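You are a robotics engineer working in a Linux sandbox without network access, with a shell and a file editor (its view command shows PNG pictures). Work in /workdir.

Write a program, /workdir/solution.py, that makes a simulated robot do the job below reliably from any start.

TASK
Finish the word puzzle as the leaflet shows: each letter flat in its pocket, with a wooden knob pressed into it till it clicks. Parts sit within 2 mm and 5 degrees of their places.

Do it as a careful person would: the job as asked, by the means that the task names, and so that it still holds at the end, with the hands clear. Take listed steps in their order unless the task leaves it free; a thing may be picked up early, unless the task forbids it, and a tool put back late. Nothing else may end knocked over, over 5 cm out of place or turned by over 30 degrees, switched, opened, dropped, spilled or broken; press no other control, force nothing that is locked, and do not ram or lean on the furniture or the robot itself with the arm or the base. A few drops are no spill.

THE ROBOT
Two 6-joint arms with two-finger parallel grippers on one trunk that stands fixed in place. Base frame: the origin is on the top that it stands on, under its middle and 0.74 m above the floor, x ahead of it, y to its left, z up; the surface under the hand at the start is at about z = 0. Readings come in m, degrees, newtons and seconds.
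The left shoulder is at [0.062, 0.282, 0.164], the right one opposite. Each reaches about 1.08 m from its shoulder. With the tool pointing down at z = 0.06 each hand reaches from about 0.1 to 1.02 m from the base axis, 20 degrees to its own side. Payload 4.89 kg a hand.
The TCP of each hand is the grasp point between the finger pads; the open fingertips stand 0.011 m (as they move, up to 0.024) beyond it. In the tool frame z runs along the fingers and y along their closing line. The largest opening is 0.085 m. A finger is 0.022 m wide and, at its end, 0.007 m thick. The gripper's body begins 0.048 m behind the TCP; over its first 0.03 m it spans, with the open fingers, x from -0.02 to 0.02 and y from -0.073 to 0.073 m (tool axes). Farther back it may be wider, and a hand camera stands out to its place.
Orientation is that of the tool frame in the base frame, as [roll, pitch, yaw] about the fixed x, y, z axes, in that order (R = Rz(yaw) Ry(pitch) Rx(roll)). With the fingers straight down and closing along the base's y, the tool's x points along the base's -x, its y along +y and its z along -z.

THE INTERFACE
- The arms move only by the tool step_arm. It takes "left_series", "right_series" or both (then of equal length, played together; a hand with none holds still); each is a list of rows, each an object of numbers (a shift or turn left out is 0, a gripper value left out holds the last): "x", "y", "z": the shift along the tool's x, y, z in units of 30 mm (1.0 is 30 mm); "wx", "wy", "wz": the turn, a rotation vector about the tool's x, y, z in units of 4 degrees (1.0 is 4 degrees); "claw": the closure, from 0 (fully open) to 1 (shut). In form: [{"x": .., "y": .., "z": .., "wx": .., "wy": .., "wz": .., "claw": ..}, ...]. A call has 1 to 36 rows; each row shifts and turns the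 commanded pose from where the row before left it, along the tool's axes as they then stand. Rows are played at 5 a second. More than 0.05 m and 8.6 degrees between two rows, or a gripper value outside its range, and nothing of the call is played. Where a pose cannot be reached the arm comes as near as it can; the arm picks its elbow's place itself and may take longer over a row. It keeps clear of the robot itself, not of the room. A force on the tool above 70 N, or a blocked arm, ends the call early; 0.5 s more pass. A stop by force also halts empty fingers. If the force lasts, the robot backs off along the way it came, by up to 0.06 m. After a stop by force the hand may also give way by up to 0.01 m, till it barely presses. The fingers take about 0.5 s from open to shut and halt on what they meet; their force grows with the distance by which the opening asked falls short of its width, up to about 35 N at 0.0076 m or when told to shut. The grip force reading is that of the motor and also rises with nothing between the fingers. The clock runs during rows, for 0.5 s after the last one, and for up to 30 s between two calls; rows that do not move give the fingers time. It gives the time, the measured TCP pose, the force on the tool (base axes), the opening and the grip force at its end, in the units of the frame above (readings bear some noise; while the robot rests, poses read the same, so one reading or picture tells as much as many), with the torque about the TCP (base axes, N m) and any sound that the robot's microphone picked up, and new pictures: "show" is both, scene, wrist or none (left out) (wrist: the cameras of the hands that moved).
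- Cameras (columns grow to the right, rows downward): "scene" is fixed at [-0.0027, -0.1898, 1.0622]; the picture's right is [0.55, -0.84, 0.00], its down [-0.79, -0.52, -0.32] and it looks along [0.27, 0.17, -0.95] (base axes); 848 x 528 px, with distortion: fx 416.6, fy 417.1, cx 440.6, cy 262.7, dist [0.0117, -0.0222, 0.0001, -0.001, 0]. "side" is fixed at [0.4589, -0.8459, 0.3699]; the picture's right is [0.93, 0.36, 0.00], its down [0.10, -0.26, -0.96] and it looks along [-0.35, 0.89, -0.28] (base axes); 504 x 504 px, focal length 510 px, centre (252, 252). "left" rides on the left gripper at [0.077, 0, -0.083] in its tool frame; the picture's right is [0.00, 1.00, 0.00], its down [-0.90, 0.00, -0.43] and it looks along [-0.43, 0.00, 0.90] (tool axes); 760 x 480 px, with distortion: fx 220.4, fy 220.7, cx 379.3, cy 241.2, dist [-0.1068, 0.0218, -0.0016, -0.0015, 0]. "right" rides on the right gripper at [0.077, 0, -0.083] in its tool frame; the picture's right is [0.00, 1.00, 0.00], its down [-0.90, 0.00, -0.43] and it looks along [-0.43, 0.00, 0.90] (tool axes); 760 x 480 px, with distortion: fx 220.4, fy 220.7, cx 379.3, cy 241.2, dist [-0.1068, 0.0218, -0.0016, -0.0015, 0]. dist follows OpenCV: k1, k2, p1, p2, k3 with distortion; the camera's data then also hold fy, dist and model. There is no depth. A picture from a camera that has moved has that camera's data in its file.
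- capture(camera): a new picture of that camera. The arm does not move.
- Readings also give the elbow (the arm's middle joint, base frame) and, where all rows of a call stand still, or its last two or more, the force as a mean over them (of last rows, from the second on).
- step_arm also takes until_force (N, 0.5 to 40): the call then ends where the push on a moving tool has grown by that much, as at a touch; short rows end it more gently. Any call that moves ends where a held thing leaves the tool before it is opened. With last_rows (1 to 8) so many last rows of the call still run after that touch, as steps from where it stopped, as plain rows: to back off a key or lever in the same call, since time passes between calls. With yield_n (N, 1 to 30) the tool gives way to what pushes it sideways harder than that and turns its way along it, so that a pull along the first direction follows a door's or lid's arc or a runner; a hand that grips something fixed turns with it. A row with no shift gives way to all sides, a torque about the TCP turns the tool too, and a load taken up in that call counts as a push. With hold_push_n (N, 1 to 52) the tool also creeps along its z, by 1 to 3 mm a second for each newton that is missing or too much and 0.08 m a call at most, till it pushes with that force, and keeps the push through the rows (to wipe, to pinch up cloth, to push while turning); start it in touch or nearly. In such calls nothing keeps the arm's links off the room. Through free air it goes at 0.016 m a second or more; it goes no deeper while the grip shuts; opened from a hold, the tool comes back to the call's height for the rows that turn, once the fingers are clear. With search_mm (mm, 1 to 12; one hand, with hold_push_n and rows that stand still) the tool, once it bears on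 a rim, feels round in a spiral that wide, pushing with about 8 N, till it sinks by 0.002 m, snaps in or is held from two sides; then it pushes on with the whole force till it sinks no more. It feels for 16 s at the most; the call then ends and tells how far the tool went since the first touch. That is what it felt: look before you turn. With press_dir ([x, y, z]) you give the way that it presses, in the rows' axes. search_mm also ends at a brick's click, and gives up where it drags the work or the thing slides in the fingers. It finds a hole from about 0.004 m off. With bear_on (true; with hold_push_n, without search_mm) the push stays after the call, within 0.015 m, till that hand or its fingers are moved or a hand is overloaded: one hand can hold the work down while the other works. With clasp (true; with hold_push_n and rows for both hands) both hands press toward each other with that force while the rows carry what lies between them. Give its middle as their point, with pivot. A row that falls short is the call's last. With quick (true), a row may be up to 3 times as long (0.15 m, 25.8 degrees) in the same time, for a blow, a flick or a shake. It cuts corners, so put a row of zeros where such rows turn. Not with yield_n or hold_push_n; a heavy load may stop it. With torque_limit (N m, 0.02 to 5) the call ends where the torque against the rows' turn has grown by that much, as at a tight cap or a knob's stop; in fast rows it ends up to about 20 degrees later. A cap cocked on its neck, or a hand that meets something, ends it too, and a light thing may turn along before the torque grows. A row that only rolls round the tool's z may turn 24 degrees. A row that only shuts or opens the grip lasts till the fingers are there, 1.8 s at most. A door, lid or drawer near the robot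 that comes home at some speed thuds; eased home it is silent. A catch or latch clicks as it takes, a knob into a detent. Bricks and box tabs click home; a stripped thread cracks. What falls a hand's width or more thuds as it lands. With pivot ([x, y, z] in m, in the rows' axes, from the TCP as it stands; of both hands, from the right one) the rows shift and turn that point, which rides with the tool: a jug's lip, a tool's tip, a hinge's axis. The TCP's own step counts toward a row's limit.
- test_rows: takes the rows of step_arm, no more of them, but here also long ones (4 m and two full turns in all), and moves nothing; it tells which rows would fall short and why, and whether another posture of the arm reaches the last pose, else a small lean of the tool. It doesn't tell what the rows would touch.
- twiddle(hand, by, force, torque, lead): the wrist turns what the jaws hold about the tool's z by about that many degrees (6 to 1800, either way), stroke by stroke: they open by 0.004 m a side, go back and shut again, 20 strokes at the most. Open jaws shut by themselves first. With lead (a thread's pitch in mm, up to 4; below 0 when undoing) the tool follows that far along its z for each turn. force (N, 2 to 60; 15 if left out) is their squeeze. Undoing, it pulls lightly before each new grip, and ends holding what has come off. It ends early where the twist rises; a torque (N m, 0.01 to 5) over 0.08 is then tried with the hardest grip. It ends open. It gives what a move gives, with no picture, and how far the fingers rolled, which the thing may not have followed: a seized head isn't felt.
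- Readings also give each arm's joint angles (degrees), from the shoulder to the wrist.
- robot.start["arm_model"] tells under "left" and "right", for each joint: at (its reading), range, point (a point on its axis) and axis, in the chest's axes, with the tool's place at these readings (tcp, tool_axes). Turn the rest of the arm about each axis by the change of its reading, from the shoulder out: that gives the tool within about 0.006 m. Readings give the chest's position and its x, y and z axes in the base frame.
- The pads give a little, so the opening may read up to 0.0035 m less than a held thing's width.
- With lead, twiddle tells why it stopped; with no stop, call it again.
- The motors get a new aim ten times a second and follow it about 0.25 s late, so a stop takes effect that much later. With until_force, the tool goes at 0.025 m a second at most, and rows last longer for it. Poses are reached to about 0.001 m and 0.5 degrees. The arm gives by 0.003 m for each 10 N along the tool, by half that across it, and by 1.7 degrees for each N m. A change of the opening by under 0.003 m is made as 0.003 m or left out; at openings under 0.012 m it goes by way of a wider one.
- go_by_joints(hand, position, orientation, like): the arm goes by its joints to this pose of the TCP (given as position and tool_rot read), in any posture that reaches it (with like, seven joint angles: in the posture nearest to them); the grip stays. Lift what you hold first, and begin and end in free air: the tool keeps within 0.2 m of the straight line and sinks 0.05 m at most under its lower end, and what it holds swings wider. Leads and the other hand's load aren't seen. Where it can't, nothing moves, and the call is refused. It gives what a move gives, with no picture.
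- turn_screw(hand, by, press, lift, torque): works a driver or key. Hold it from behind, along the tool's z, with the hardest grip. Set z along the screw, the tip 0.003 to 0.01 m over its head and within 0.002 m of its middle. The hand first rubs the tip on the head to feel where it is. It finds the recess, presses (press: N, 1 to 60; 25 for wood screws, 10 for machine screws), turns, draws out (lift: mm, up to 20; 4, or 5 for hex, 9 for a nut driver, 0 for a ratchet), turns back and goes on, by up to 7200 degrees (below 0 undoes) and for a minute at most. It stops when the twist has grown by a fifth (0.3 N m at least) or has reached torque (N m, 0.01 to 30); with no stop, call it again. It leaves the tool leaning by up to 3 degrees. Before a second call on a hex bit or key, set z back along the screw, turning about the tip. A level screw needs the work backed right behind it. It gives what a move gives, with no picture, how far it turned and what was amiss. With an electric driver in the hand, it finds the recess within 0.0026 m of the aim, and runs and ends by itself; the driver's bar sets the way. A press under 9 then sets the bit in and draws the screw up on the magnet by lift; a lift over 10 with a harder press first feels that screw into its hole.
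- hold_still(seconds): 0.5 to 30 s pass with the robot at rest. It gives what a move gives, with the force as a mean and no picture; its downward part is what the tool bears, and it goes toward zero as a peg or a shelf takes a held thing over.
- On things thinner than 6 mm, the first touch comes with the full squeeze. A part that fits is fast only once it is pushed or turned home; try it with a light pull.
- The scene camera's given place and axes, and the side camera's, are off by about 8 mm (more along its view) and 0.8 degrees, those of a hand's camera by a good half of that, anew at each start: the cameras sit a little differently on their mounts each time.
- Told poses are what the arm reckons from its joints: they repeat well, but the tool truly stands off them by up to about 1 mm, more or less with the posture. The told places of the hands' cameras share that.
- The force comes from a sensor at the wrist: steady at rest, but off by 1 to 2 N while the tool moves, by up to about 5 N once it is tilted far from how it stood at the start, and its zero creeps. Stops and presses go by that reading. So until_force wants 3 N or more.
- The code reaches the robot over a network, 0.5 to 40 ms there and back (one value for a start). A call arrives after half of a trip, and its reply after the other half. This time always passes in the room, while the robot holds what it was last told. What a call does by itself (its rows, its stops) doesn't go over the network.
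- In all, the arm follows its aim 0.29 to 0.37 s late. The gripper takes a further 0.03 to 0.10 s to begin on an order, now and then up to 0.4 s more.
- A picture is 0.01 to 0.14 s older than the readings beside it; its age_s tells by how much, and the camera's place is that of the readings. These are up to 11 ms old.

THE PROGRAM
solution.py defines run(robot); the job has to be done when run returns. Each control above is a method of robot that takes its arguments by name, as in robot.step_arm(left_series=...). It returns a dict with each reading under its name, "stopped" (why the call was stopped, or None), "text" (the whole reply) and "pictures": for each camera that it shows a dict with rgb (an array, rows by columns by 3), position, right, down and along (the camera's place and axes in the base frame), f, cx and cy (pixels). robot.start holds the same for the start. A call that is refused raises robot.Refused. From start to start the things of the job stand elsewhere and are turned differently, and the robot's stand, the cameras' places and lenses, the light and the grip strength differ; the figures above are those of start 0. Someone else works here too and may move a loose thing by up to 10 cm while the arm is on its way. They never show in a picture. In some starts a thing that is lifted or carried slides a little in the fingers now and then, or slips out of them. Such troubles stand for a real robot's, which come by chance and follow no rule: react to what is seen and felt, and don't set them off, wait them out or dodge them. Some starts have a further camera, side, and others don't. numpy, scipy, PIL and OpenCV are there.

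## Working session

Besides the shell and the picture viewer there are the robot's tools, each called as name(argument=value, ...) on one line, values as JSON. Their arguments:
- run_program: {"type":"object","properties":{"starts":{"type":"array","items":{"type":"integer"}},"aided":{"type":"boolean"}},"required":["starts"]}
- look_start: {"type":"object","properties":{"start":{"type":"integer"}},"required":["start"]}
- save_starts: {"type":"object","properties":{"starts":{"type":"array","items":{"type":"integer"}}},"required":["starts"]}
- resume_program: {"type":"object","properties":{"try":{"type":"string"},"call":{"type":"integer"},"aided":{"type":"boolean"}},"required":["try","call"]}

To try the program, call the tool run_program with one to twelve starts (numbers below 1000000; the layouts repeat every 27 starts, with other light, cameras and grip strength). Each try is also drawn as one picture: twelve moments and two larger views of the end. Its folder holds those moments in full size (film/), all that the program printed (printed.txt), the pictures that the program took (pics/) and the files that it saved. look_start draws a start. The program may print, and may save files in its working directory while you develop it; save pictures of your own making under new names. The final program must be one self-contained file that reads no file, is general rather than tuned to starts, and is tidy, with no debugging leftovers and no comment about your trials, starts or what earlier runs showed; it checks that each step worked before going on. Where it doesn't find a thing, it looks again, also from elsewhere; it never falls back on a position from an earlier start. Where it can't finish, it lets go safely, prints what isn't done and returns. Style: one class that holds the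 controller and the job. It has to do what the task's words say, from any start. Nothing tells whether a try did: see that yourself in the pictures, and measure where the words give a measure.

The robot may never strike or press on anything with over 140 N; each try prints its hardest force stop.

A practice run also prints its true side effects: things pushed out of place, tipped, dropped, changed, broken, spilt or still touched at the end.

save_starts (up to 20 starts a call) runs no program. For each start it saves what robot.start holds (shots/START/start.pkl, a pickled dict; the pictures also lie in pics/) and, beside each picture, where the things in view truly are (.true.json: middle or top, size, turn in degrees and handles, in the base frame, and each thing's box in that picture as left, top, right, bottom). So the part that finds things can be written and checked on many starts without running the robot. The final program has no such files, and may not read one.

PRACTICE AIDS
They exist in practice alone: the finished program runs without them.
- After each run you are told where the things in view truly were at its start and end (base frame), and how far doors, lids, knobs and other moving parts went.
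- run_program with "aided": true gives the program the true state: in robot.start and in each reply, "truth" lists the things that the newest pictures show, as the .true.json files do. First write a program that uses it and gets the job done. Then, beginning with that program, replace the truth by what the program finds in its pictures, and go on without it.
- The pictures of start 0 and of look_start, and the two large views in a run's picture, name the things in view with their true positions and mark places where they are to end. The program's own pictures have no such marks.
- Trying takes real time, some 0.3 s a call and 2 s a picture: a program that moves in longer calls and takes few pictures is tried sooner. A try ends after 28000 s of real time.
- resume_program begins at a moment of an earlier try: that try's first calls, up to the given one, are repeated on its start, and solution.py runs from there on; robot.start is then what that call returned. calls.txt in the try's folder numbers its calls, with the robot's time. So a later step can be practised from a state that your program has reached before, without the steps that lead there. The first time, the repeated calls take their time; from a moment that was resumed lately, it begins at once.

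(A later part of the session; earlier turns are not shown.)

View /workdir/v/a.png

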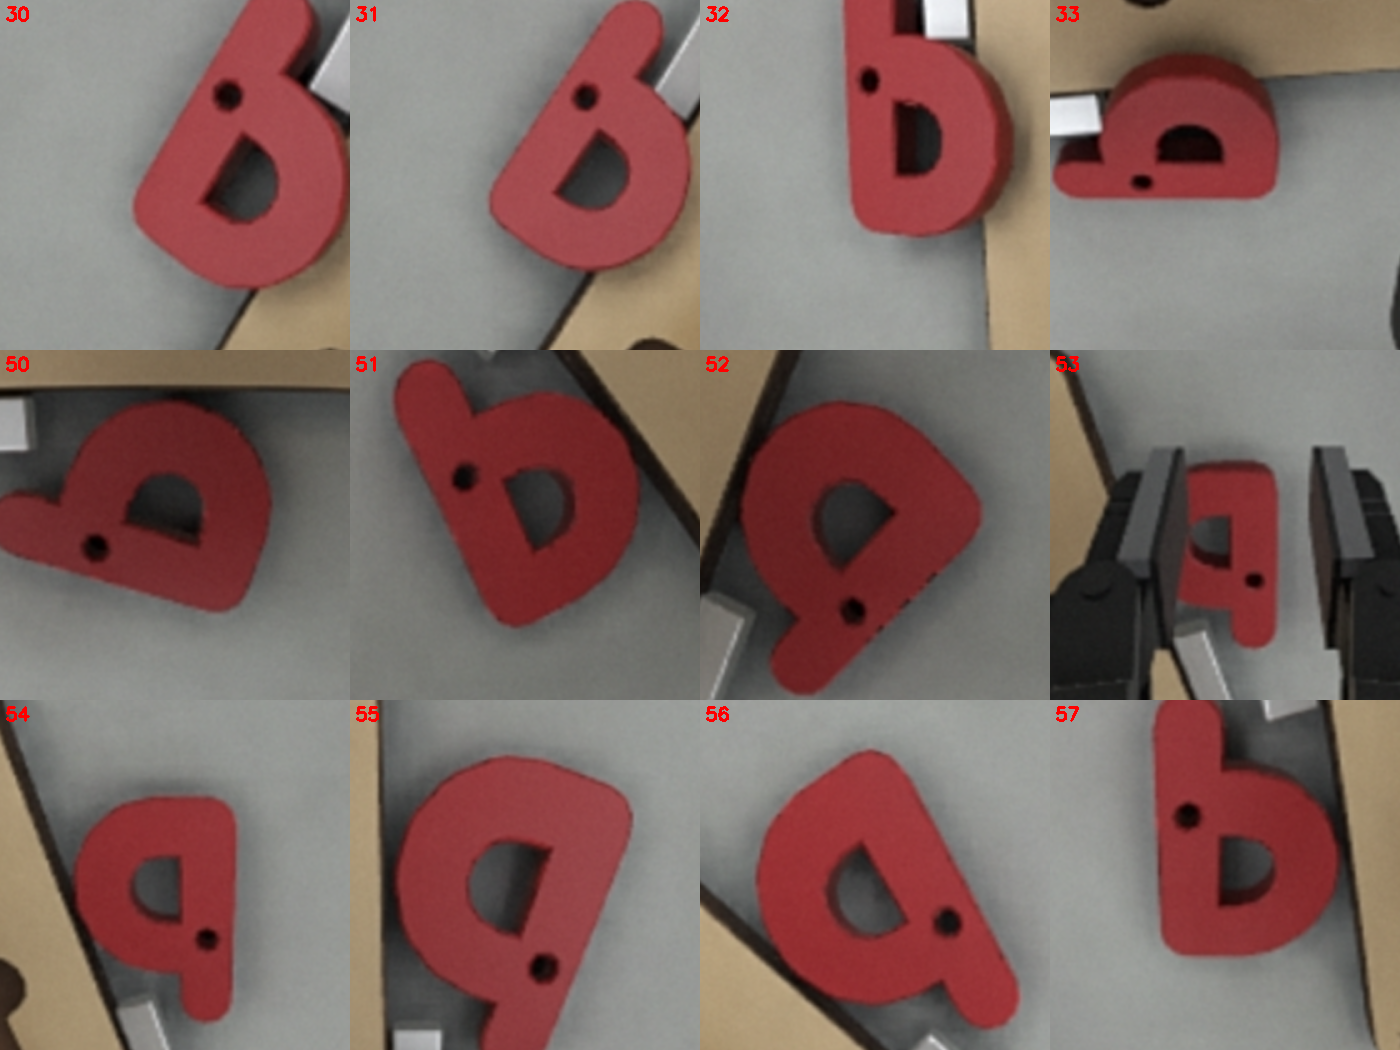

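```bash
cd /workdir && cp -r src src_bak5 && cat src/d_grips.py src/d_find.py
```

```text
# ---------------------------------------------------------------- grips and plans

# Where the fingers take a letter: x and y of the middle between them, their closing direction, the width, a cost,
# and how far within the pads' edges the contact has to lie, which is most where a round end could be squeezed out.
LETTER_GRIPS = {"P": [(14.9, 7.9, 0, 45.3, 0, 3.4), (11.5, 7.9, 90, 49.25, 1, 3.4), (12.7, 7.9, 90, 49.25, 2, 3.4),
                      (1, 0, 90, 65, 2, 4.4), (0, -24.75, 0, 15.5, 4, 3.4)],
                "L": [(0, -3, 0, 15.5, 0, 2.5), (0, 10, 0, 15.5, 2, 2.5), (21, -24.75, 90, 15.5, 3, 2.5), (1, 0, 90, 65, 3, 4.4)],
                "A": [(3.14, -17.29, -22.84, 53.9, 0, 4.4), (-3.14, -17.29, 22.84, 53.9, 0, 4.4), (0, -24.75, 0, 57.2, 3, 4.4),
                      (10.4, 0, 112.84, 69.2, 2, 4.4), (-10.4, 0, 67.16, 69.2, 2, 4.4)],
                "Y": [(0, -17, 0, 15.5, 0, 2.5), (0, 24.75, 0, 51.2, 3, 4.4), (8.9, 0, 70.2, 68.1, 2, 4.4),
                      (-8.9, 0, -70.2, 68.1, 2, 4.4)]}
# A lying knob is taken by head, neck or end to end: x, the closing direction against its axis, the width, a cost.
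KNOB_GRIPS = [(0, 90, 15, 0), (0, 70, 15, 2), (0, 110, 15, 2), (0, 50, 15, 4), (0, 130, 15, 4), (12, 90, 12, 2),
              (9, 0, 28.3, 3), (9, 12, 28.3, 5), (9, -12, 28.3, 5)]


def pinches(pose, contact, closing, width, cost, leans, acrosses, depths, least):
    """Grips on a thing at a pose, the pads' lowest corner going so deep below a point of contact given in its axes.

    The contact lies across from the pads' middle, and at least so far within their edges.
    """
    side, lean, across, depth, spare = grid([-90, 90], leans, np.array(acrosses) * MM, np.array(depths) * MM,
                                            np.array([12, 7, 4]) * MM).T
    point = carried(pose, contact[None] * MM)[0]
    depth = np.minimum(depth, point[2] - MM)
    back = (depth - (PAD_HALF_WIDTH + np.sign(lean) * across) * np.sin(np.radians(np.abs(lean)))) / np.cos(np.radians(lean))
    hold = np.minimum(back, PAD_HALF_WIDTH - np.abs(across))
    tools = tool_frame(point, closing + side, lean) @ frame(vec(-across, 0, back - fingertip(width * MM)))
    cost = cost + np.abs(lean) / 25 + 4 * ramp(hold, 5 * MM, 0) + np.abs(across) / 0.01 + 2 * ramp(spare, 0.012, 0.004)
    grips = Record(tool=tools, held=inverse(tools) @ pose, width=width * MM + 0 * spare, opening=width * MM + spare, cost=cost)
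    return chosen(grips, hold >= least * MM)


def chosen(grips, which):
    return Record(**{key: values[which] for key, values in vars(grips).items()})


def joined(sets):
    return Record(**{key: np.concatenate([vars(grips)[key] for grips in sets]) for key in vars(sets[0])})


def grips_on(thing, for_setting=False):
    """All the ways to take a thing; for setting it, only those that show a letter's top, or leave a knob's peg free."""
    pose = thing.pose
    if thing.name in WORD:
        leans, depths = ([0, 15, -15, 30], [4.5, 3]) if for_setting else ([0, 15, -15, 30, -30, 42, -42], [8, 4.5, 3])
        return joined([pinches(pose, vec(x, y, 9.5), yaw(pose) + closing, width, cost, leans, [0, 4.5, -4.5, 7.5, -7.5],
                               depths, least) for x, y, closing, width, cost, least in LETTER_GRIPS[thing.name]])
    if for_setting:
        grips = pinches(pose, vec(0, 0, 0), yaw(pose) + 90, 15, 0, [38, 45, 52, 58], [-6.4], [6.4], 3.0)
        grips.cost += np.abs(np.degrees(np.arccos(grips.held[:, 2, 0])) - 31) / 5
        return chosen(grips, grips.held[:, 2, 0] > 0.5)
    options = ([0, 20, -20, 40, -40, 52, -52], [0, 4, -4, 7.5, -7.5], [6, 4, 2.5, 1.5, 0.8], 0.7)
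    if abs(dip_of(pose)) > 65:
        rolls = [pose @ from_twist(vec(0, 0, 0, roll, 0, 0)) for roll in range(0, 360, 30)]
        x, width = (0, 15) if dip_of(pose) > 0 else (12, 12)
        grips = joined([pinches(roll, vec(x, 0, 0), azimuth_of(roll[:3, 1]), width, 0, *options) for roll in rolls])
    else:
        grips = joined([pinches(pose, vec(x, 0, 0), yaw(pose) + closing, width, cost, *options)
                        for x, closing, width, cost in KNOB_GRIPS if closing == 90 or abs(dip_of(pose)) < 30])
    head = place(grips.held)
    off_pads = length(np.maximum(vec(np.abs(head[:, 0]) - PAD_HALF_WIDTH, head[:, 2] - fingertip(grips.width)), 0))
    from_above = (frame(0 * UP, 0, LYING_DIP) @ inverse(grips.held))[:, 2, 2] < -0.55
    return chosen(grips, from_above & ((grips.width > 13 * MM) | (off_pads > 5.5 * MM)))


def tightness(spare):
    return 5 * ramp(spare, 3 * MM, 0)


def free_grips(hand, thing, others, for_setting=False):
    """The grips that a hand can come down to and close, past the other things, cheapest first."""
    grips = grips_on(thing, for_setting)
    grips = chosen(grips, room(hand, grips.tool, grips.width, others, [0.0]) > 0)
    spare = room(hand, grips.tool, grips.opening, others + solids_of(thing))
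    grips.cost = grips.cost + tightness(spare) + 1e3 * (spare <= 0)
    return chosen(grips, np.argsort(grips.cost)[:min((spare > 0).sum(), 300)])


def delivery(hand, grips, goals, goal_costs, others):
    """The cheapest (grip, number of a goal) by which a hand can set a thing down at one of these poses, or None."""
    tools = (goals @ inverse(grips.held)[:, None]).reshape(-1, 4, 4)
    grip, goal = np.divmod(np.arange(len(tools)), len(goals))
    cost = grips.cost[grip] + goal_costs[goal] + np.abs(joints_for(hand, tools) - joints_for(hand, grips.tool)[grip]) @ JOINT_COST
    order = np.argsort(cost)[:np.isfinite(cost).sum()]
    for start in range(0, min(len(order), 6000), 300):
        batch = order[start:start + 300]
        spare = room(hand, shifted(tools[batch], 6 * MM * UP), grips.opening[grip[batch]], others, [0.0, HOVER - 6 * MM])
        if (spare > 0).any():
            cheapest = batch[np.argmin(cost[batch] + tightness(spare) + 1e3 * (spare <= 0))]
            return chosen(grips, grip[cheapest]), goal[cheapest]
    return None


def drag(hand, knob, others):
    """(tool, stroke) by which the shut fingertips, set on a knob's head, roll it toward open table; or None."""
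    azimuth, turn, ahead = grid(np.arange(0, 360, 15), [0, 180], np.array([-5.5, -2, 2, 6]) * MM).T
    way, head = heading(azimuth), place(knob.pose)
    tools = tool_frame(head + HEAD_RADIUS * UP - ahead[:, None] * way, azimuth + turn) @ frame(-fingertip(0.0) * UP)
    strokes = 2 * (ahead[:, None] + 0.01) * way
    axis = heading(yaw(knob.pose))
    rolled = 0.01 * (way - 0.8 * dot(way, axis)[:, None] * axis)
    gain = solid_gap(head + rolled, others) - solid_gap(head, others) + 0.1 * ahead
    free = np.minimum(room(hand, tools, 0.0, others), room(hand, shifted(tools, strokes), 0.0, others)) > 0
    index = np.argmax(gain + free)
    return (tools[index], strokes[index]) if free[index] and gain[index] > 0 else None


def spare_places(thing, others):
    """Poses on bare table for a thing to wait at, and their costs."""
    spots = grid(np.arange(0.14, 0.5, 0.03), np.arange(-0.3, 0.31, 0.03), [0])
    rims = spots[:, None] + (0.02 if thing.name == "knob" else 0.04) * heading(np.arange(0, 360, 30)) + 5 * MM * UP
    gaps, way = solid_gap(rims, others).min(1), length(spots - middle(thing))
    costs = way / 0.15 + 6 * ramp(gaps, 0.05, 0.015) + 5 * ramp(spots[:, 0], 0.22, 0.1) + 5 * (way < 0.04)
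    some = [i for i in np.argsort(costs) if gaps[i] > 0.015][:12]
    number, angle = grid(some, np.arange(0, 360, 30)).T
    number = number.astype(int)
    if thing.name == "knob":
        return frame(spots[number] + HEAD_RADIUS * UP - 7 * MM * heading(angle), angle, LYING_DIP), costs[number]
    return frame(spots[number], angle) @ frame(-points_of(thing.name).mean(0) * [1, 1, 0]), costs[number]


def hand_pieces(opening):
    """Convex pieces, in the tool's axes, that cover what a hand's camera sees of that hand."""
    def bar(*ends):
        return np.linspace(*(grid([-x, x], [y0, y1], [z]) for x, y0, y1, z in ends), 8).reshape(-1, 3)

    half, tip = opening / 2, fingertip(opening)
    pad = bar((PAD_HALF_WIDTH, half, half + 0.008, tip), (PAD_HALF_WIDTH, half, half + 0.009, tip - 0.038))
    inner_link = bar((0.0125, half, half + 0.012, tip - 0.041), (0.02, 0.005, 0.026, -0.085))
    outer_link = bar((0.007, half + 0.01, half + 0.032, tip - 0.044), (0.007, 0.015, 0.072, -0.068 - 0.4 * half))
    body = bar((0.018, -0.027, 0.027, -0.053), (0.038, -0.04, 0.04, -0.08))
    return [body] + [piece * [1, side, 1] for piece in (pad, inner_link, outer_link) for side in (-1, 1)]


def best(rated_poses):
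    return max(rated_poses, key=lambda pair: pair[0])


def fit_mounting(views, rough):
    """The board's pose, fitted together with the correction of the views' camera; None, and no correction, if that fails."""
    shape, camera = SHAPES["board"], views[0].camera
    searched = (find_flat([view], shape, place(rough), 0.17, 2.5 * MM, 3)[1] for view in views[::-1])
    for guess in itertools.chain([rough], searched):
        for pose in (guess, guess @ frame(0 * UP, 180)):
            for count in range(1, len(views) + 1):
                pose = fit(views[:count], shape, pose, FLAT, (12, 8, 5, 3, 2), calibrate=True)
            pose = fit(views, shape, pose, FLAT, (2, 1.5, 1.5), calibrate=True)
            if agreement(views, shape, pose) > 0.8:
                return pose
            camera.correction = np.eye(4)
    return None


def afloat(points, solids):
    """From 0 to 1, how far a thing with these points is from resting on the table or on flat things."""
    sunk = (ground(points, solids, 2 * MM) - points[:, 2]).max()
    return ramp(max(solid_gap(points, solids + [TABLE]).min(), sunk), 2 * MM, 7 * MM)


def find_part(views, thing, board, solids):
    """(agreement, pose) of a letter or the block near where it was: flat, in its pocket, on the board or propped up."""
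    shape, floor = SHAPES[thing.name], middle(thing) * [1, 1, 0]
    by_board = thing.name in WORD and outline_gap(SHAPES["base"], carried(inverse(board), floor[None]))[0] < 0.05

    def rated(pose, doubt=0.0):
        return agreement(views, shape, pose) - doubt - afloat(carried(pose, points_of(thing.name)), solids), pose

    found = [rated(fit(views, shape, frame(place(thing.pose) * [1, 1, 0], yaw(thing.pose)), FLAT))]
    if by_board:
        found.append(rated(fit(views, shape, board @ POCKET[thing.name], NEAR_FLAT)))
    if best(found)[0] < 0.7:
        found += [rated(find_flat(views, shape, floor + level * UP, 0.13, 2.5 * MM)[1], 0.03)
                  for level in (0.0, BOARD_TOP)[:1 + by_board]]
    if thing.name in WORD:
        found += [rated(fit(views, shape, pose, ASKEW, (6, 5, 4, 3, 2, 1.5)), 0.06) for _, pose in found]
    return best(found)


def knob_spots(views, solids, centre, half, step):
    """(strength, point) of the wood-coloured spots with edges that the board does not account for, best first."""
    def measure(view, pixels):
        like, field = (sample(layer, pixels) for layer in layers(view, "wood"))
        blur = np.maximum(step * view.focal[0] / length(points - place(eye_pose(view))), 1)
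        apart = np.abs(sample(view.backdrop, pixels)) > 2.5 * blur
        edged = ramp(length(saturated_slope(field, step, 30.0)), 0.25, 0.75) * cv2.GaussianBlur(like, (0, 0), 1.0)
        return np.dstack([edged * apart, apart])

    points = plane(centre * [1, 1, 0], half, step)
    points[..., 2] = cv2.GaussianBlur(ground(points, solids, -2 * MM), (0, 0), 4 * MM / step) + 7 * MM
    edged, apart = cv2.split(cv2.GaussianBlur(evidence(views, measure, points), (0, 0), 5.5 * MM / step))
    strength = edged / (apart + 0.2)
    return [(strength[cell], points[cell]) for cell in peaks(strength, 9 * MM / step, 0.22, 10)]


def fit_knob(views, solids, spot):
    """(agreement, pose) of a knob at a spot: lying on what is under it, or else propped up or standing."""
    shape = SHAPES["knob"]

    def rated(pose, doubt=0.0):
        return agreement(views, shape, pose) - doubt - 0.5 * afloat(carried(pose, KNOB_POINTS), solids), pose

    def lying(pose, reaches):
        return fit(views, shape, rested(pose, solids), RESTING, reaches)

    def slid(pose):
        return [rated(lying(lying(pose @ frame(vec(slide * MM, 0, 0)), (2, 2)), (1.5, 1.5))) for slide in (-6, -3, 0, 3, 6)]

    guesses = [lying(frame(spot - 7 * MM * heading(angle), angle), (6, 4, 3)) for angle in range(0, 360, 30)]
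    guesses.sort(key=lambda pose: -rated(pose)[0])
    found = [result for pose in guesses[:3] for result in slid(pose)]
    if 0.45 < best(found)[0] < 0.95:
        found += [result for turn in (168, 180, 192)
                  for result in slid(best(found)[1] @ frame(vec(7 * MM, 0, 0), turn) @ frame(vec(-7 * MM, 0, 0)))]
    found += [rated(fit(views, shape, pose, LOOSE), 0.06) for pose in guesses[:3]]
    floor = spot * [1, 1, 0] + ground(spot[None], solids) * UP
    found += [rated(fit(views, shape, frame(floor + height * UP, 0, dip), LOOSE), 0.1)
              for height, dip in ((5 * MM, -90), (19 * MM, 90))]
    return best(found)


def same_knob(pose, other):
    return solid_gap(carried(pose, vec([0, 7, 14], 0, 0) * MM), knob_solids(other)).min() < 0


def fit_standing_knob(views, letter):
    """(agreement, pose) of a knob that stands in a letter's hole, straight or cocked."""
    leans = [(0, 0, PEG_ROOT), (0, 0, PEG_TIP - 2 * MM), *grid(np.arange(0, 360, 60), [10, 20], [PEG_TIP - 2 * MM])]
    guesses = [frame(hole_of(letter), azimuth, 90 - lean) @ frame(vec(-height, 0, 0)) for azimuth, lean, height in leans]
    poses = [fit(views, SHAPES["knob"], pose, STANDING, (3, 2, 1.5, 1.5)) for pose in guesses]
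    return best([(agreement(views, SHAPES["knob"], pose), pose) for pose in poses])


def find_knobs(views, solids, centre, half):
    """Poses of the knobs within a half size of a point."""
    found = [fit_knob(views, solids, spot) for _, spot in knob_spots(views, solids, centre, half, 1.2 * MM)[:5]]
    poses = []
    for score, pose in sorted(found, key=lambda pair: -pair[0]):
        doubt = 0.25 * ramp(length((place(pose) - centre)[:2]), 0.045, 0.08)
        if score - doubt > 0.62 and not any(same_knob(pose, other) for other in poses):
            poses.append(pose)
    return poses


def find_tall(views, bands, centre, angles, count):
    """(score, pose) of tall things, known by level bands (height, outlines) in which all views show the same edges."""
    step, scores = 4 * MM, 0.0
    for height, loops in bands:
        points = plane(centre + height * UP, (0.55, 0.8), step)
        pixels = [project(view, points) for view in views]
        shown = np.array([sample(view.open, at) for view, at in zip(views, pixels)])
        slopes = shown[..., None] * [saturated_slope(sample(view.light, at), step, 6.0) for view, at in zip(views, pixels)]
        shared = (dot(slopes.sum(0), slopes.sum(0)) - dot(slopes, slopes).sum(0)) / (shown.sum(0) ** 2 - shown.sum(0) + 2)
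        stencils = [stencil(loops, angle, step) for angle in angles]
        scores = scores + np.array([cv2.filter2D(np.float32(shared), -1, band / band.sum() / len(bands),
                                                 borderType=cv2.BORDER_CONSTANT) for band in stencils])
    return [(scores[:, i, j].max(), frame(points[i, j] * [1, 1, 0], angles[scores[:, i, j].argmax()]))
            for i, j in peaks(scores.max(0), 0.2 / step, 0.0, count)]


def rectangle(half_x, half_y, x=0.0):
    return vec(x + half_x * np.array([1, -1, -1, 1]), half_y * np.array([1, 1, -1, -1]), 0)


def find_furniture(views, board):
    """Solids round the leaflet, which leans back behind the board, and the supply boxes to either side."""
    centre, slope = place(board) + [0.1, 0, 0], np.tan(np.radians(LEAFLET_SLOPE))
    bands = [(z, [rectangle(2.5 * MM, LEAFLET_HALF[1], z / slope)]) for z in np.arange(0.015, 0.25, 0.02)]
    solids = [solid(foot @ frame(0 * UP, 0, -LEAFLET_SLOPE) @ frame(LEAFLET_HALF * [1, 0, -1]), LEAFLET_HALF + [0, 0.015, 0],
                    5 * MM) for _, foot in find_tall(views, bands, centre, np.arange(-36, 37, 2), 1)]
    for half in BOX_HALVES:
        rim = [rectangle(*half[:2] + 3 * MM), rectangle(*half[:2] - 3 * MM)]
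        solids += [solid(shifted(foot, half[2] * UP), half, 8 * MM)
                   for score, foot in find_tall(views, [(2 * half[2], rim)], centre, np.arange(0, 180, 3), 6)
                   if score > 0.12 and abs(place(foot)[1] - centre[1]) > 0.38]
    return solids
```

```bash
cd /workdir && cat src/e_motion.py src/b_shapes.py
```

```text
# ---------------------------------------------------------------- the job

TOUCH = 5.0
PRESS_FORCES = (8, 14, 19, 24, 28, 35, 42, 50)
# Where a peg feels for its hole, in turn; x is the hand camera's line of sight, along which it tells least.
PECKS = np.array(sorted(grid(range(-3, 4), range(-2, 3)) @ [[1.6, 0, 0], [0.8, 1.4, 0]] * MM,
                        key=lambda offset: length(offset * [0.7, 1, 0]))[:21])
SQUEEZE = 0.012
MOST_STEPS = 150
MOST_SETBACKS = 16
SEAT = np.array([2.5 * MM, 2.5 * MM, 2 * MM, 2.5, 2.5, 4.0])
SURVEY = [(0.2, -0.17, 0.41, 12), (0.2, 0.08, 0.41, 12), (0.2, 0.31, 0.41, 12),
          (0.3, 0.31, 0.44, -30), (0.33, 0.08, 0.46, -30), (0.3, -0.17, 0.44, -30)]
BOARD_VIEWS = [(180, 0.06, 0.16, 0), (180, -0.06, 0.16, 0), (90, -0.03, 0.2, 0), (0, 0.0, 0.19, 20), (-60, 0.03, 0.2, 0)]


class WordPuzzle:
    """The controller and the job."""

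    def __init__(self, robot):
        self.robot = robot
        self.readings = dict(robot.start)
        self.hand = "right"
        self.aim = {hand: self.tool(hand) for hand in MIRROR}
        self.opening = dict.fromkeys(MIRROR, FULL_OPENING)
        self.cameras = {hand: Record(correction=np.eye(4), white=None, board=None) for hand in MIRROR}
        self.held = None
        self.load = np.empty((0, 3))
        self.furniture = []
        self.flats = {}
        self.knobs = []
        self.fixed = {}
        self.clicked = False
        self.focus = np.zeros(3)
        self.troubles = []
        self.tried_grips = []
        self.failed_grips = []
        self.setbacks = 0
        self.random = np.random.default_rng(0)

    # ------------------------------------------------------------ readings and plain moves

    def tool(self, hand=None):
        hand = hand or self.hand
        axes = Rotation.from_euler("xyz", self.readings[f"{hand}_tool_rot"], degrees=True).as_matrix()
        return from_axes(np.array(self.readings[f"{hand}_position"]), axes[:, 0], axes[:, 2])

    def joints(self, hand=None):
        return np.delete(self.readings[f"{hand or self.hand}_joint angles"], 2)

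    def width(self):
        return self.readings[f"{self.hand}_opening"]

    def send(self, rows, **options):
        reply = self.robot.step_arm(**{f"{self.hand}_series": rows}, **options)
        self.readings.update(reply)
        self.clicked |= "snap" in str(reply.get("heard"))
        return reply

    def rows_along(self, path, stride=0.045):
        rows, pose = [], self.aim[self.hand]
        for goal in path:
            twist = to_twist(inverse(pose) @ goal)
            count = int(max(length(twist[:3]) / stride, length(twist[3:]) / 8.2)) + 1
            shift, turn = twist[:3] / count, twist[3:] / count
            for _ in range(count):
                rows.append(dict(zip(("x", "y", "z", "wx", "wy", "wz"), np.r_[shift / 0.03, turn / 4].tolist())))
                shift = Rotation.from_rotvec(-turn, degrees=True).apply(shift)
            pose = goal
        return rows

    def play(self, path, stride=0.045, **options):
        """Runs the tool through poses; tells whether it came to the last one."""
        rows = self.rows_along(path, stride) + [{}, {}]
        rows[0]["claw"] = 1 - self.opening[self.hand] / FULL_OPENING
        stopped = any(self.send(rows[i:i + 36], **options)["stopped"] for i in range(0, len(rows), 36))
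        error = to_twist(inverse(path[-1]) @ self.tool())
        astray = length(error[:3]) / (1.5 * MM) + length(error[3:]) / 2.0
        self.aim[self.hand] = self.tool() if stopped or astray > 1 else path[-1]
        return not stopped and astray < 5

    def settle(self, goal):
        """Takes out what a move left over."""
        for _ in range(3):
            error = to_twist(inverse(goal) @ self.tool())
            if length(error[:3]) < 0.4 * MM and length(error[3:]) < 0.3:
                return
            self.aim[self.hand] = self.tool()
            self.play([goal])

    def set_opening(self, opening):
        self.opening[self.hand] = opening
        self.send([{"claw": 1 - opening / FULL_OPENING}])

    # ------------------------------------------------------------ keeping clear

    def travel_clearance(self, q):
        """Room to spare in postures for moving about, which keeps above all the small things."""
        opening, solids = max(self.opening[self.hand], self.width()), (self.furniture or [UNSURVEYED]) + [TRAVEL_FLOOR]
        load = solid_gap(carried(arm_chain(self.hand, q).tool, self.load), solids).min(1, initial=1.0) - 2 * MM
        return np.minimum(clearance(self.hand, q, opening, solids, self.joints(OTHER[self.hand])), load)

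    def route(self, goal):
        """Tool poses of a free way to a posture: straight by the joints, else over the top, else round about."""
        ends = np.array([self.joints(), goal])
        least = min(self.travel_clearance(ends).min(), 0) - MM
        tools = arm_chain(self.hand, ends).tool
        raised = [joints_for(self.hand, shifted(tools, np.maximum(level - place(tools)[:, 2:], 0) * UP))
                  for level in (0.0, 0.09, 0.13, 0.2, 0.3)]
        raised = [np.where(np.isnan(pair), ends, pair) for pair in raised]
        spread = np.array([25.0, 20.0, 25.0, 25.0, 15.0, 50.0])
        detours = (np.insert(pair, 1, pair.mean(0) + self.random.normal(size=6) * spread * (0.3 + i / 200), 0)
                   for i, pair in zip(range(300), itertools.cycle(raised)))
        for way in itertools.chain(raised, detours):
            way = np.vstack([ends[0], np.clip(way, JOINT_LOW, JOINT_HIGH), ends[1]])
            q = np.concatenate(np.linspace(way[:-1], way[1:], 40, axis=1))
            tools = arm_chain(self.hand, q).tool
            turns = Rotation.from_matrix(tools[:, :3, :3])
            rows = np.cumsum(np.r_[0, np.maximum(length(np.diff(place(tools), axis=0)) / 0.042,
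                                                 np.degrees((turns[:-1].inv() * turns[1:]).magnitude()) / 7.8)])
            marks = np.linspace(0, rows[-1], 2 * int(rows[-1]) + 3)
            q = vec(*(np.interp(marks, rows, column) for column in q.T))
            if self.travel_clearance(q).min() >= least:
                return arm_chain(self.hand, q[2::2]).tool
        return None

    def travel(self, goal):
        """Moves through free air to a posture; tells whether it got there."""
        path = self.route(goal)
        return path is not None and self.play(path)

    def rise(self, level=HOVER):
        """Straight up, till the fingers and what they hold are above the small things."""
        for _ in range(3):
            lift = level - carried(self.tool(), np.r_[finger_points(self.width()), self.load])[:, 2].min()
            if lift < 3 * MM:
                return
            self.play([shifted(self.aim[self.hand], lift * UP)], stride=0.02)

    def lower(self, goal):
        """Gently down to a pose or to a touch that is felt twice; gives how far above that pose the tool has stopped."""
        last, force = np.inf, TOUCH
        while True:
            arrived = self.play([goal], stride=0.005, until_force=force)
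            short = place(self.tool())[2] - place(goal)[2]
            if arrived or last - short < MM:
                return short
            last, force = short, TOUCH if short < 0.014 else 2 * TOUCH

    def park(self):
        if np.abs(self.joints() - PARKED).max() > 5:
            drawn_in = np.r_[min(self.joints()[0], 0.0), DRAWN_IN[1:]]
            if not (self.travel(drawn_in) and self.travel(PARKED)):
                raise RuntimeError(f"the {self.hand} arm cannot get out of the way")

    def take_turn(self, hand):
        """One arm works while the other is parked behind its shoulder."""
        if hand != self.hand:
            self.park()
            self.hand = hand
            if np.abs(self.joints() - PARKED).max() <= 5:
                self.travel(DRAWN_IN)

    def go_to_any(self, tools, cost):
        """Travels to the cheapest of these tool poses that the arm can get to; gives its number, or None."""
        q = joints_for(self.hand, tools)
        cost = cost + np.abs(q - self.joints()) @ JOINT_COST
        order = np.argsort(cost)[:np.isfinite(cost).sum()]
        batches = (order[start:start + 100] for start in range(0, len(order), 100))
        free = (index for batch in batches for index in batch[self.travel_clearance(q[batch]) > MM])
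        return next((index for index in itertools.islice(free, 0, 40, 8) if self.travel(q[index])), None)

    # ------------------------------------------------------------ looking

    def picture(self):
        """A picture without what the hand itself hides."""
        view = make_view(self.robot.capture(camera=self.hand)["pictures"][self.hand], self.camera)
        return cover(view, [carried(self.tool(), piece) for piece in hand_pieces(self.width())])

    def table_view(self, view):
        """A picture just taken, without the robot, the furniture and the knobs that are done."""
        pieces = capsule_pieces(STAND, np.s_[:]) + [piece for body in self.furniture for piece in solid_pieces(body)]
        for hand in MIRROR:
            pieces += capsule_pieces(arm_capsules(hand, self.joints(hand), FULL_OPENING), np.s_[:5])
        return cover(view, pieces + [carried(knob.pose, 1.15 * KNOB_POINTS) for knob in self.fixed.values()])

    def look_at(self, target, height, azimuths=np.arange(0, 360, 15), leans=(0, -20, 20, 40), apart_from=()):
        """A picture of a point from about that high above it, taken away from earlier views; None if none can be."""
        ring, bearing, lift, azimuth, lean = grid([0.03, 0.07, 0.13, 0.2], np.arange(0, 360, 45), [0, 0.035, 0.09],
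                                                  azimuths, leans).T
        eyes = target + ring[:, None] * heading(bearing) + (height + lift)[:, None] * UP
        tools = tool_frame(eyes, azimuth, lean) @ frame(-CAMERA)
        sight = (unit(target - eyes)[:, None] @ tools[:, :3, :3])[:, 0]
        above_fingers = np.degrees(np.arctan2(sight[:, 0], sight[:, 2]))
        usable = (np.abs(above_fingers + 5) < 22) & (np.abs(sight[:, 1]) < 0.55)
        cost = (ring + lift) / 0.03 + np.abs(lean) / 40 + 3 * ramp(above_fingers, 0, 17)
        for body in (STAND, arm_capsules(OTHER[self.hand], self.joints(OTHER[self.hand]), FULL_OPENING)):
            cost += 20 * ramp((segment_gap(eyes[:, None], target, body.a, body.b) - body.radius).min(1), 0.03, 0.0)
        for view in apart_from:
            usable &= length(eyes - place(view.told)) > 0.05
        self.opening[self.hand] = FULL_OPENING
        return None if self.go_to_any(tools[usable], cost[usable]) is None else self.table_view(self.picture())


# ---------------------------------------------------------------- the puzzle's parts

WORD = "PLAY"
LETTER_THICKNESS = 11 * MM
STROKE_RADIUS = 7.75 * MM
HOLE_RADIUS = 2.85 * MM
POCKET_RADIUS = 8.75 * MM
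POCKET_FLOOR = 5 * MM
BOARD_TOP = 11.2 * MM
BOARD_HALF = np.array([0.145, 0.055])
BLOCK_HALF = np.array([0.095, 0.022, 0.0086])
BOX_HALVES = np.array([[0.065, 0.095, 0.0275], [0.075, 0.1, 0.05]])
LEAFLET_HALF = np.array([0.152, 0.21, 0.04])
LEAFLET_SLOPE = 60.0
BOWL = np.radians(np.linspace(90, -90, 13))
STROKES = {"P": [[(0, -24.75), (0, 24.75), *vec(12.7 + 17.1 * np.cos(BOWL), 7.9 + 16.85 * np.sin(BOWL)), (0, -9)]],
           "L": [[(0, 24.75), (0, -24.75), (27.7, -24.75)]],
           "A": [[(-20.85, -24.75), (0, 24.75), (20.85, -24.75)], [(-16.3, -14), (16.3, -14)]],
           "Y": [[(-17.85, 24.75), (0, -2.2), (17.85, 24.75)], [(0, -2.2), (0, -24.75)]]}
STROKES = {name: [np.array(line) * MM for line in lines] for name, lines in STROKES.items()}
POCKET = {name: frame(vec(x * MM, 0, POCKET_FLOOR)) for name, x in zip(WORD, (-112.9, -48.85, 32.15, 96.1))}
HOLE = {name: vec(0, y * MM, LETTER_THICKNESS) for name, y in zip(WORD, (-5.9, -8.0, 14.1, -0.15))}

# A knob's origin is the middle of its head and its x points to the peg: (x, radius) of head, neck and peg.
KNOB_PROFILE = [np.array(rings) * MM for rings in (
    [(-5.35, 4.7), (-3.3, 6.95), (-1.3, 7.8), (2, 7.9), (3.5, 7.4), (5.5, 6.4)],
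    [(5.5, 6.28), (17.4, 6.25)], [(17.4, 3.2), (22, 3.05), (23.7, 1.8)])]
HEAD_RADIUS = 7.5 * MM
PEG_TIP = 23 * MM
PEG_ROOT = 17.2 * MM
HEAD_TOP = 5 * MM
LYING_DIP = 7.0
KNOB_RINGS = [np.concatenate([vec(x, *(r * heading(np.arange(0, 360, 15))[:, :2].T)) for x, r in rings])
              for rings in KNOB_PROFILE]
KNOB_POINTS = np.concatenate([vec(x, *(r * heading(np.arange(0, 360, 30))[:, :2].T)) for x, r in np.array(
    [(-5, 4.4), (-3, 6.7), (-1, 7.4), (2, 7.4), (5, 6), (9, 5.8), (13, 5.8), (17, 5.7), (20, 2.7), (23, 2.2)]) * MM])


def stroke_outline(lines, radius, filled=False):
    """Closed outlines (n, 3) round strokes: anticlockwise outside, clockwise in holes."""
    pixel, middle = 0.1 * MM, np.array([1600, 700])
    canvas = np.zeros(2 * middle[::-1], np.uint8)
    cv2.polylines(canvas, [np.round(line / pixel + middle).astype(np.int32) for line in lines], False, 1)
    body = cv2.distanceTransform(1 - canvas, cv2.DIST_L2, cv2.DIST_MASK_PRECISE) <= radius / pixel + 0.5
    loops = cv2.findContours(body.astype(np.uint8), cv2.RETR_EXTERNAL if filled else cv2.RETR_LIST,
                             cv2.CHAIN_APPROX_NONE)[0]
    return [vec(*((loop[::-15, 0] - middle) * pixel).T, 0) for loop in loops]


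def slab_outline(half, corner):
    return stroke_outline([np.array([[1, 1], [-1, 1], [-1, -1], [1, -1], [1, 1]]) * (half - corner)], corner, True)


def stencil(loops, angle, step, margin=0.0):
    """Outlines, turned by an angle and filled, as a grid of that step."""
    size = 2 * int((max(length(loop).max() for loop in loops) + margin) / step) + 5
    canvas = np.zeros((4 * size, 4 * size), np.float32)
    cv2.fillPoly(canvas, [np.round(carried(frame(0.0 * UP, angle), loop)[:, 1::-1] * 4 / step + 2 * size - 0.5)
                          .astype(np.int32) for loop in loops], 1)
    return cv2.resize(canvas, (size, size), interpolation=cv2.INTER_AREA)


def flat_shape(colour, loops, top, wall=0.0, edged=np.s_[:]):
    """A flat thing: the outlines of its top face, its height, and how far its colour goes down its walls.

    Only the edged outlines are looked for in pictures.
    """
    inside = (cv2.resize(stencil(loops, 0, MM, 0.06), None, fx=3, fy=3) > 0.5).astype(np.uint8)
    return Record(colour=colour, loops=loops, top=top, wall=wall, lifted=False, points=np.concatenate(loops[edged]),
                  along=np.concatenate([unit(np.roll(loop, -1, 0) - np.roll(loop, 1, 0)) for loop in loops[edged]]),
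                  distance=signed_distance(inside)[1::3, 1::3] * MM / 3)


def board_shape():
    pockets = [stroke_outline(STROKES[name], POCKET_RADIUS, True)[0][::-1] + place(POCKET[name]) * [1, 1, 0]
               for name in WORD]
    stars = [(corner + 5.5 * heading(np.arange(0, 360, 30))) * MM for corner in grid([-134, 134], [-43, 43], [0])]
    return flat_shape("wood", slab_outline(BOARD_HALF, 12.5 * MM) + pockets + stars, BOARD_TOP, edged=np.s_[:-4])


def letter_shape(name):
    hole = HOLE[name] * [1, 1, 0] + HOLE_RADIUS * heading(np.arange(360, 0, -30))
    return flat_shape(name, stroke_outline(STROKES[name], STROKE_RADIUS) + [hole], LETTER_THICKNESS)


SHAPES = {name: letter_shape(name) for name in WORD}
SHAPES["knob"] = Record(colour="wood", loops=None, lifted=False)
SHAPES["block"] = flat_shape("brown", slab_outline(BLOCK_HALF[:2], 4 * MM), 2 * BLOCK_HALF[2], 2 * BLOCK_HALF[2])
SHAPES["board"] = board_shape()
SHAPES["base"] = flat_shape("wood", slab_outline(BOARD_HALF, 12.5 * MM), POCKET_FLOOR)
SHAPES["stops"] = flat_shape("grey", [slab_outline(np.array(half) * MM, MM)[0] + vec(*middle, 0) * side * MM for side in (-1, 1)
                                      for middle, half in (((0, 62), (35, 6)), ((152, 0), (6, 25)))], 9 * MM)


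def flat_solid(name, pose):
    shape = SHAPES[name]
    return solid(pose @ frame(shape.top / 2 * UP), [*np.abs(shape.points[:, :2]).max(0), shape.top / 2], shape=shape)


def knob_solids(pose):
    return [solid(pose @ frame(vec(x, 0, 0) * MM), vec(half, 0, 0) * MM, radius * MM)
            for x, half, radius in ((0.5, 0.5, 7.5), (9, 4, 6.2), (19, 2, 3))]


def part(name, pose, rank=1.0):
    """A thing on the table. Its rank is below 1 till it has been seen closely; it is fresh till a hand has worked."""
    return Record(name=name, pose=pose, rank=rank, fresh=False, seated=False)


def solids_of(thing):
    return knob_solids(thing.pose) if thing.name == "knob" else [flat_solid(thing.name, thing.pose)]


def points_of(name):
    """Points over a thing's surface, in its own axes."""
    if name == "knob":
        return KNOB_POINTS
    return (SHAPES[name].points[::2, None] + [0 * UP, SHAPES[name].top * UP]).reshape(-1, 3)


def middle(thing):
    return carried(thing.pose, points_of(thing.name)).mean(0)


def hole_of(letter):
    return carried(letter.pose, HOLE[letter.name][None])[0]


def stands_in(knob, letter):
    peg = carried(knob.pose, vec([PEG_TIP], 0, 0))[0]
    return dip_of(knob.pose) > 55 and length((peg - hole_of(letter))[:2]) < 9 * MM


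def rested(pose, solids):
    """A lying knob, let down on what is under it."""
    poses = frame(place(pose) * [1, 1, 0], yaw(pose), np.arange(-38, 45, 3))
    points = carried(poses, KNOB_POINTS)
    lift = (ground(points, solids, 1.2 * MM) - points[..., 2]).max(1)
    best = np.argmin(lift + 6 * MM * poses[:, 2, 0])
    return shifted(poses[best], lift[best] * UP)


def contour(shape, pose, eye):
    """Points on a thing's contour as seen from an eye, and the outward normals square to the lines of sight.

    The walls of a lifted thing may be as bright as its top, so the edges over those in view are left out.
    """
    eye = carried(inverse(pose), eye[None])[0]
    if shape.loops is None:
        points, along = knob_contour(eye)
    else:
        facing = dot(np.cross(shape.along, UP), eye - shape.points) > 0
        points, along = shape.points + (shape.top - shape.wall * facing)[:, None] * UP, shape.along
        if shape.lifted:
            points, along = points[~facing], along[~facing]
    return carried(pose, points), unit(np.cross(along, eye - points)) @ pose[:3, :3].T


def knob_contour(eye):
    """Points and tangents round the hulls of head, neck and peg, without those that another of them covers."""
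    sight = frame(eye, azimuth_of(eye), -np.degrees(np.arcsin(unit(eye)[2])))

    def flattened(points):
        local = (points - eye) @ sight[:3, :3]
        return (local[:, 1:] * length(eye) / MM / -local[:, :1]).astype(np.float32)

    corners = [rings[cv2.convexHull(flattened(rings), returnPoints=False)[:, 0]] for rings in KNOB_RINGS]
    points, along = [], []
    for hull in corners:
        loop = np.r_[hull, hull[:1]]
        run = np.r_[0, np.cumsum(length(np.diff(flattened(loop), axis=0)))]
        marks = vec(*(np.interp(np.arange(0, run[-1], 1.2), run, column) for column in loop.T))
        free = np.ones(len(marks), bool)
        for other in (flattened(other) for other in corners if other is not hull):
            edges, offsets = np.roll(other, -1, 0) - other, flattened(marks)[:, None] - other
            free &= (dot(offsets[..., ::-1] * [1, -1], unit(edges)) < -0.3).any(1)
        points.append(marks[free])
        along.append(unit(np.roll(marks, -1, 0) - np.roll(marks, 1, 0))[free])
    return np.concatenate(points), np.concatenate(along)
```

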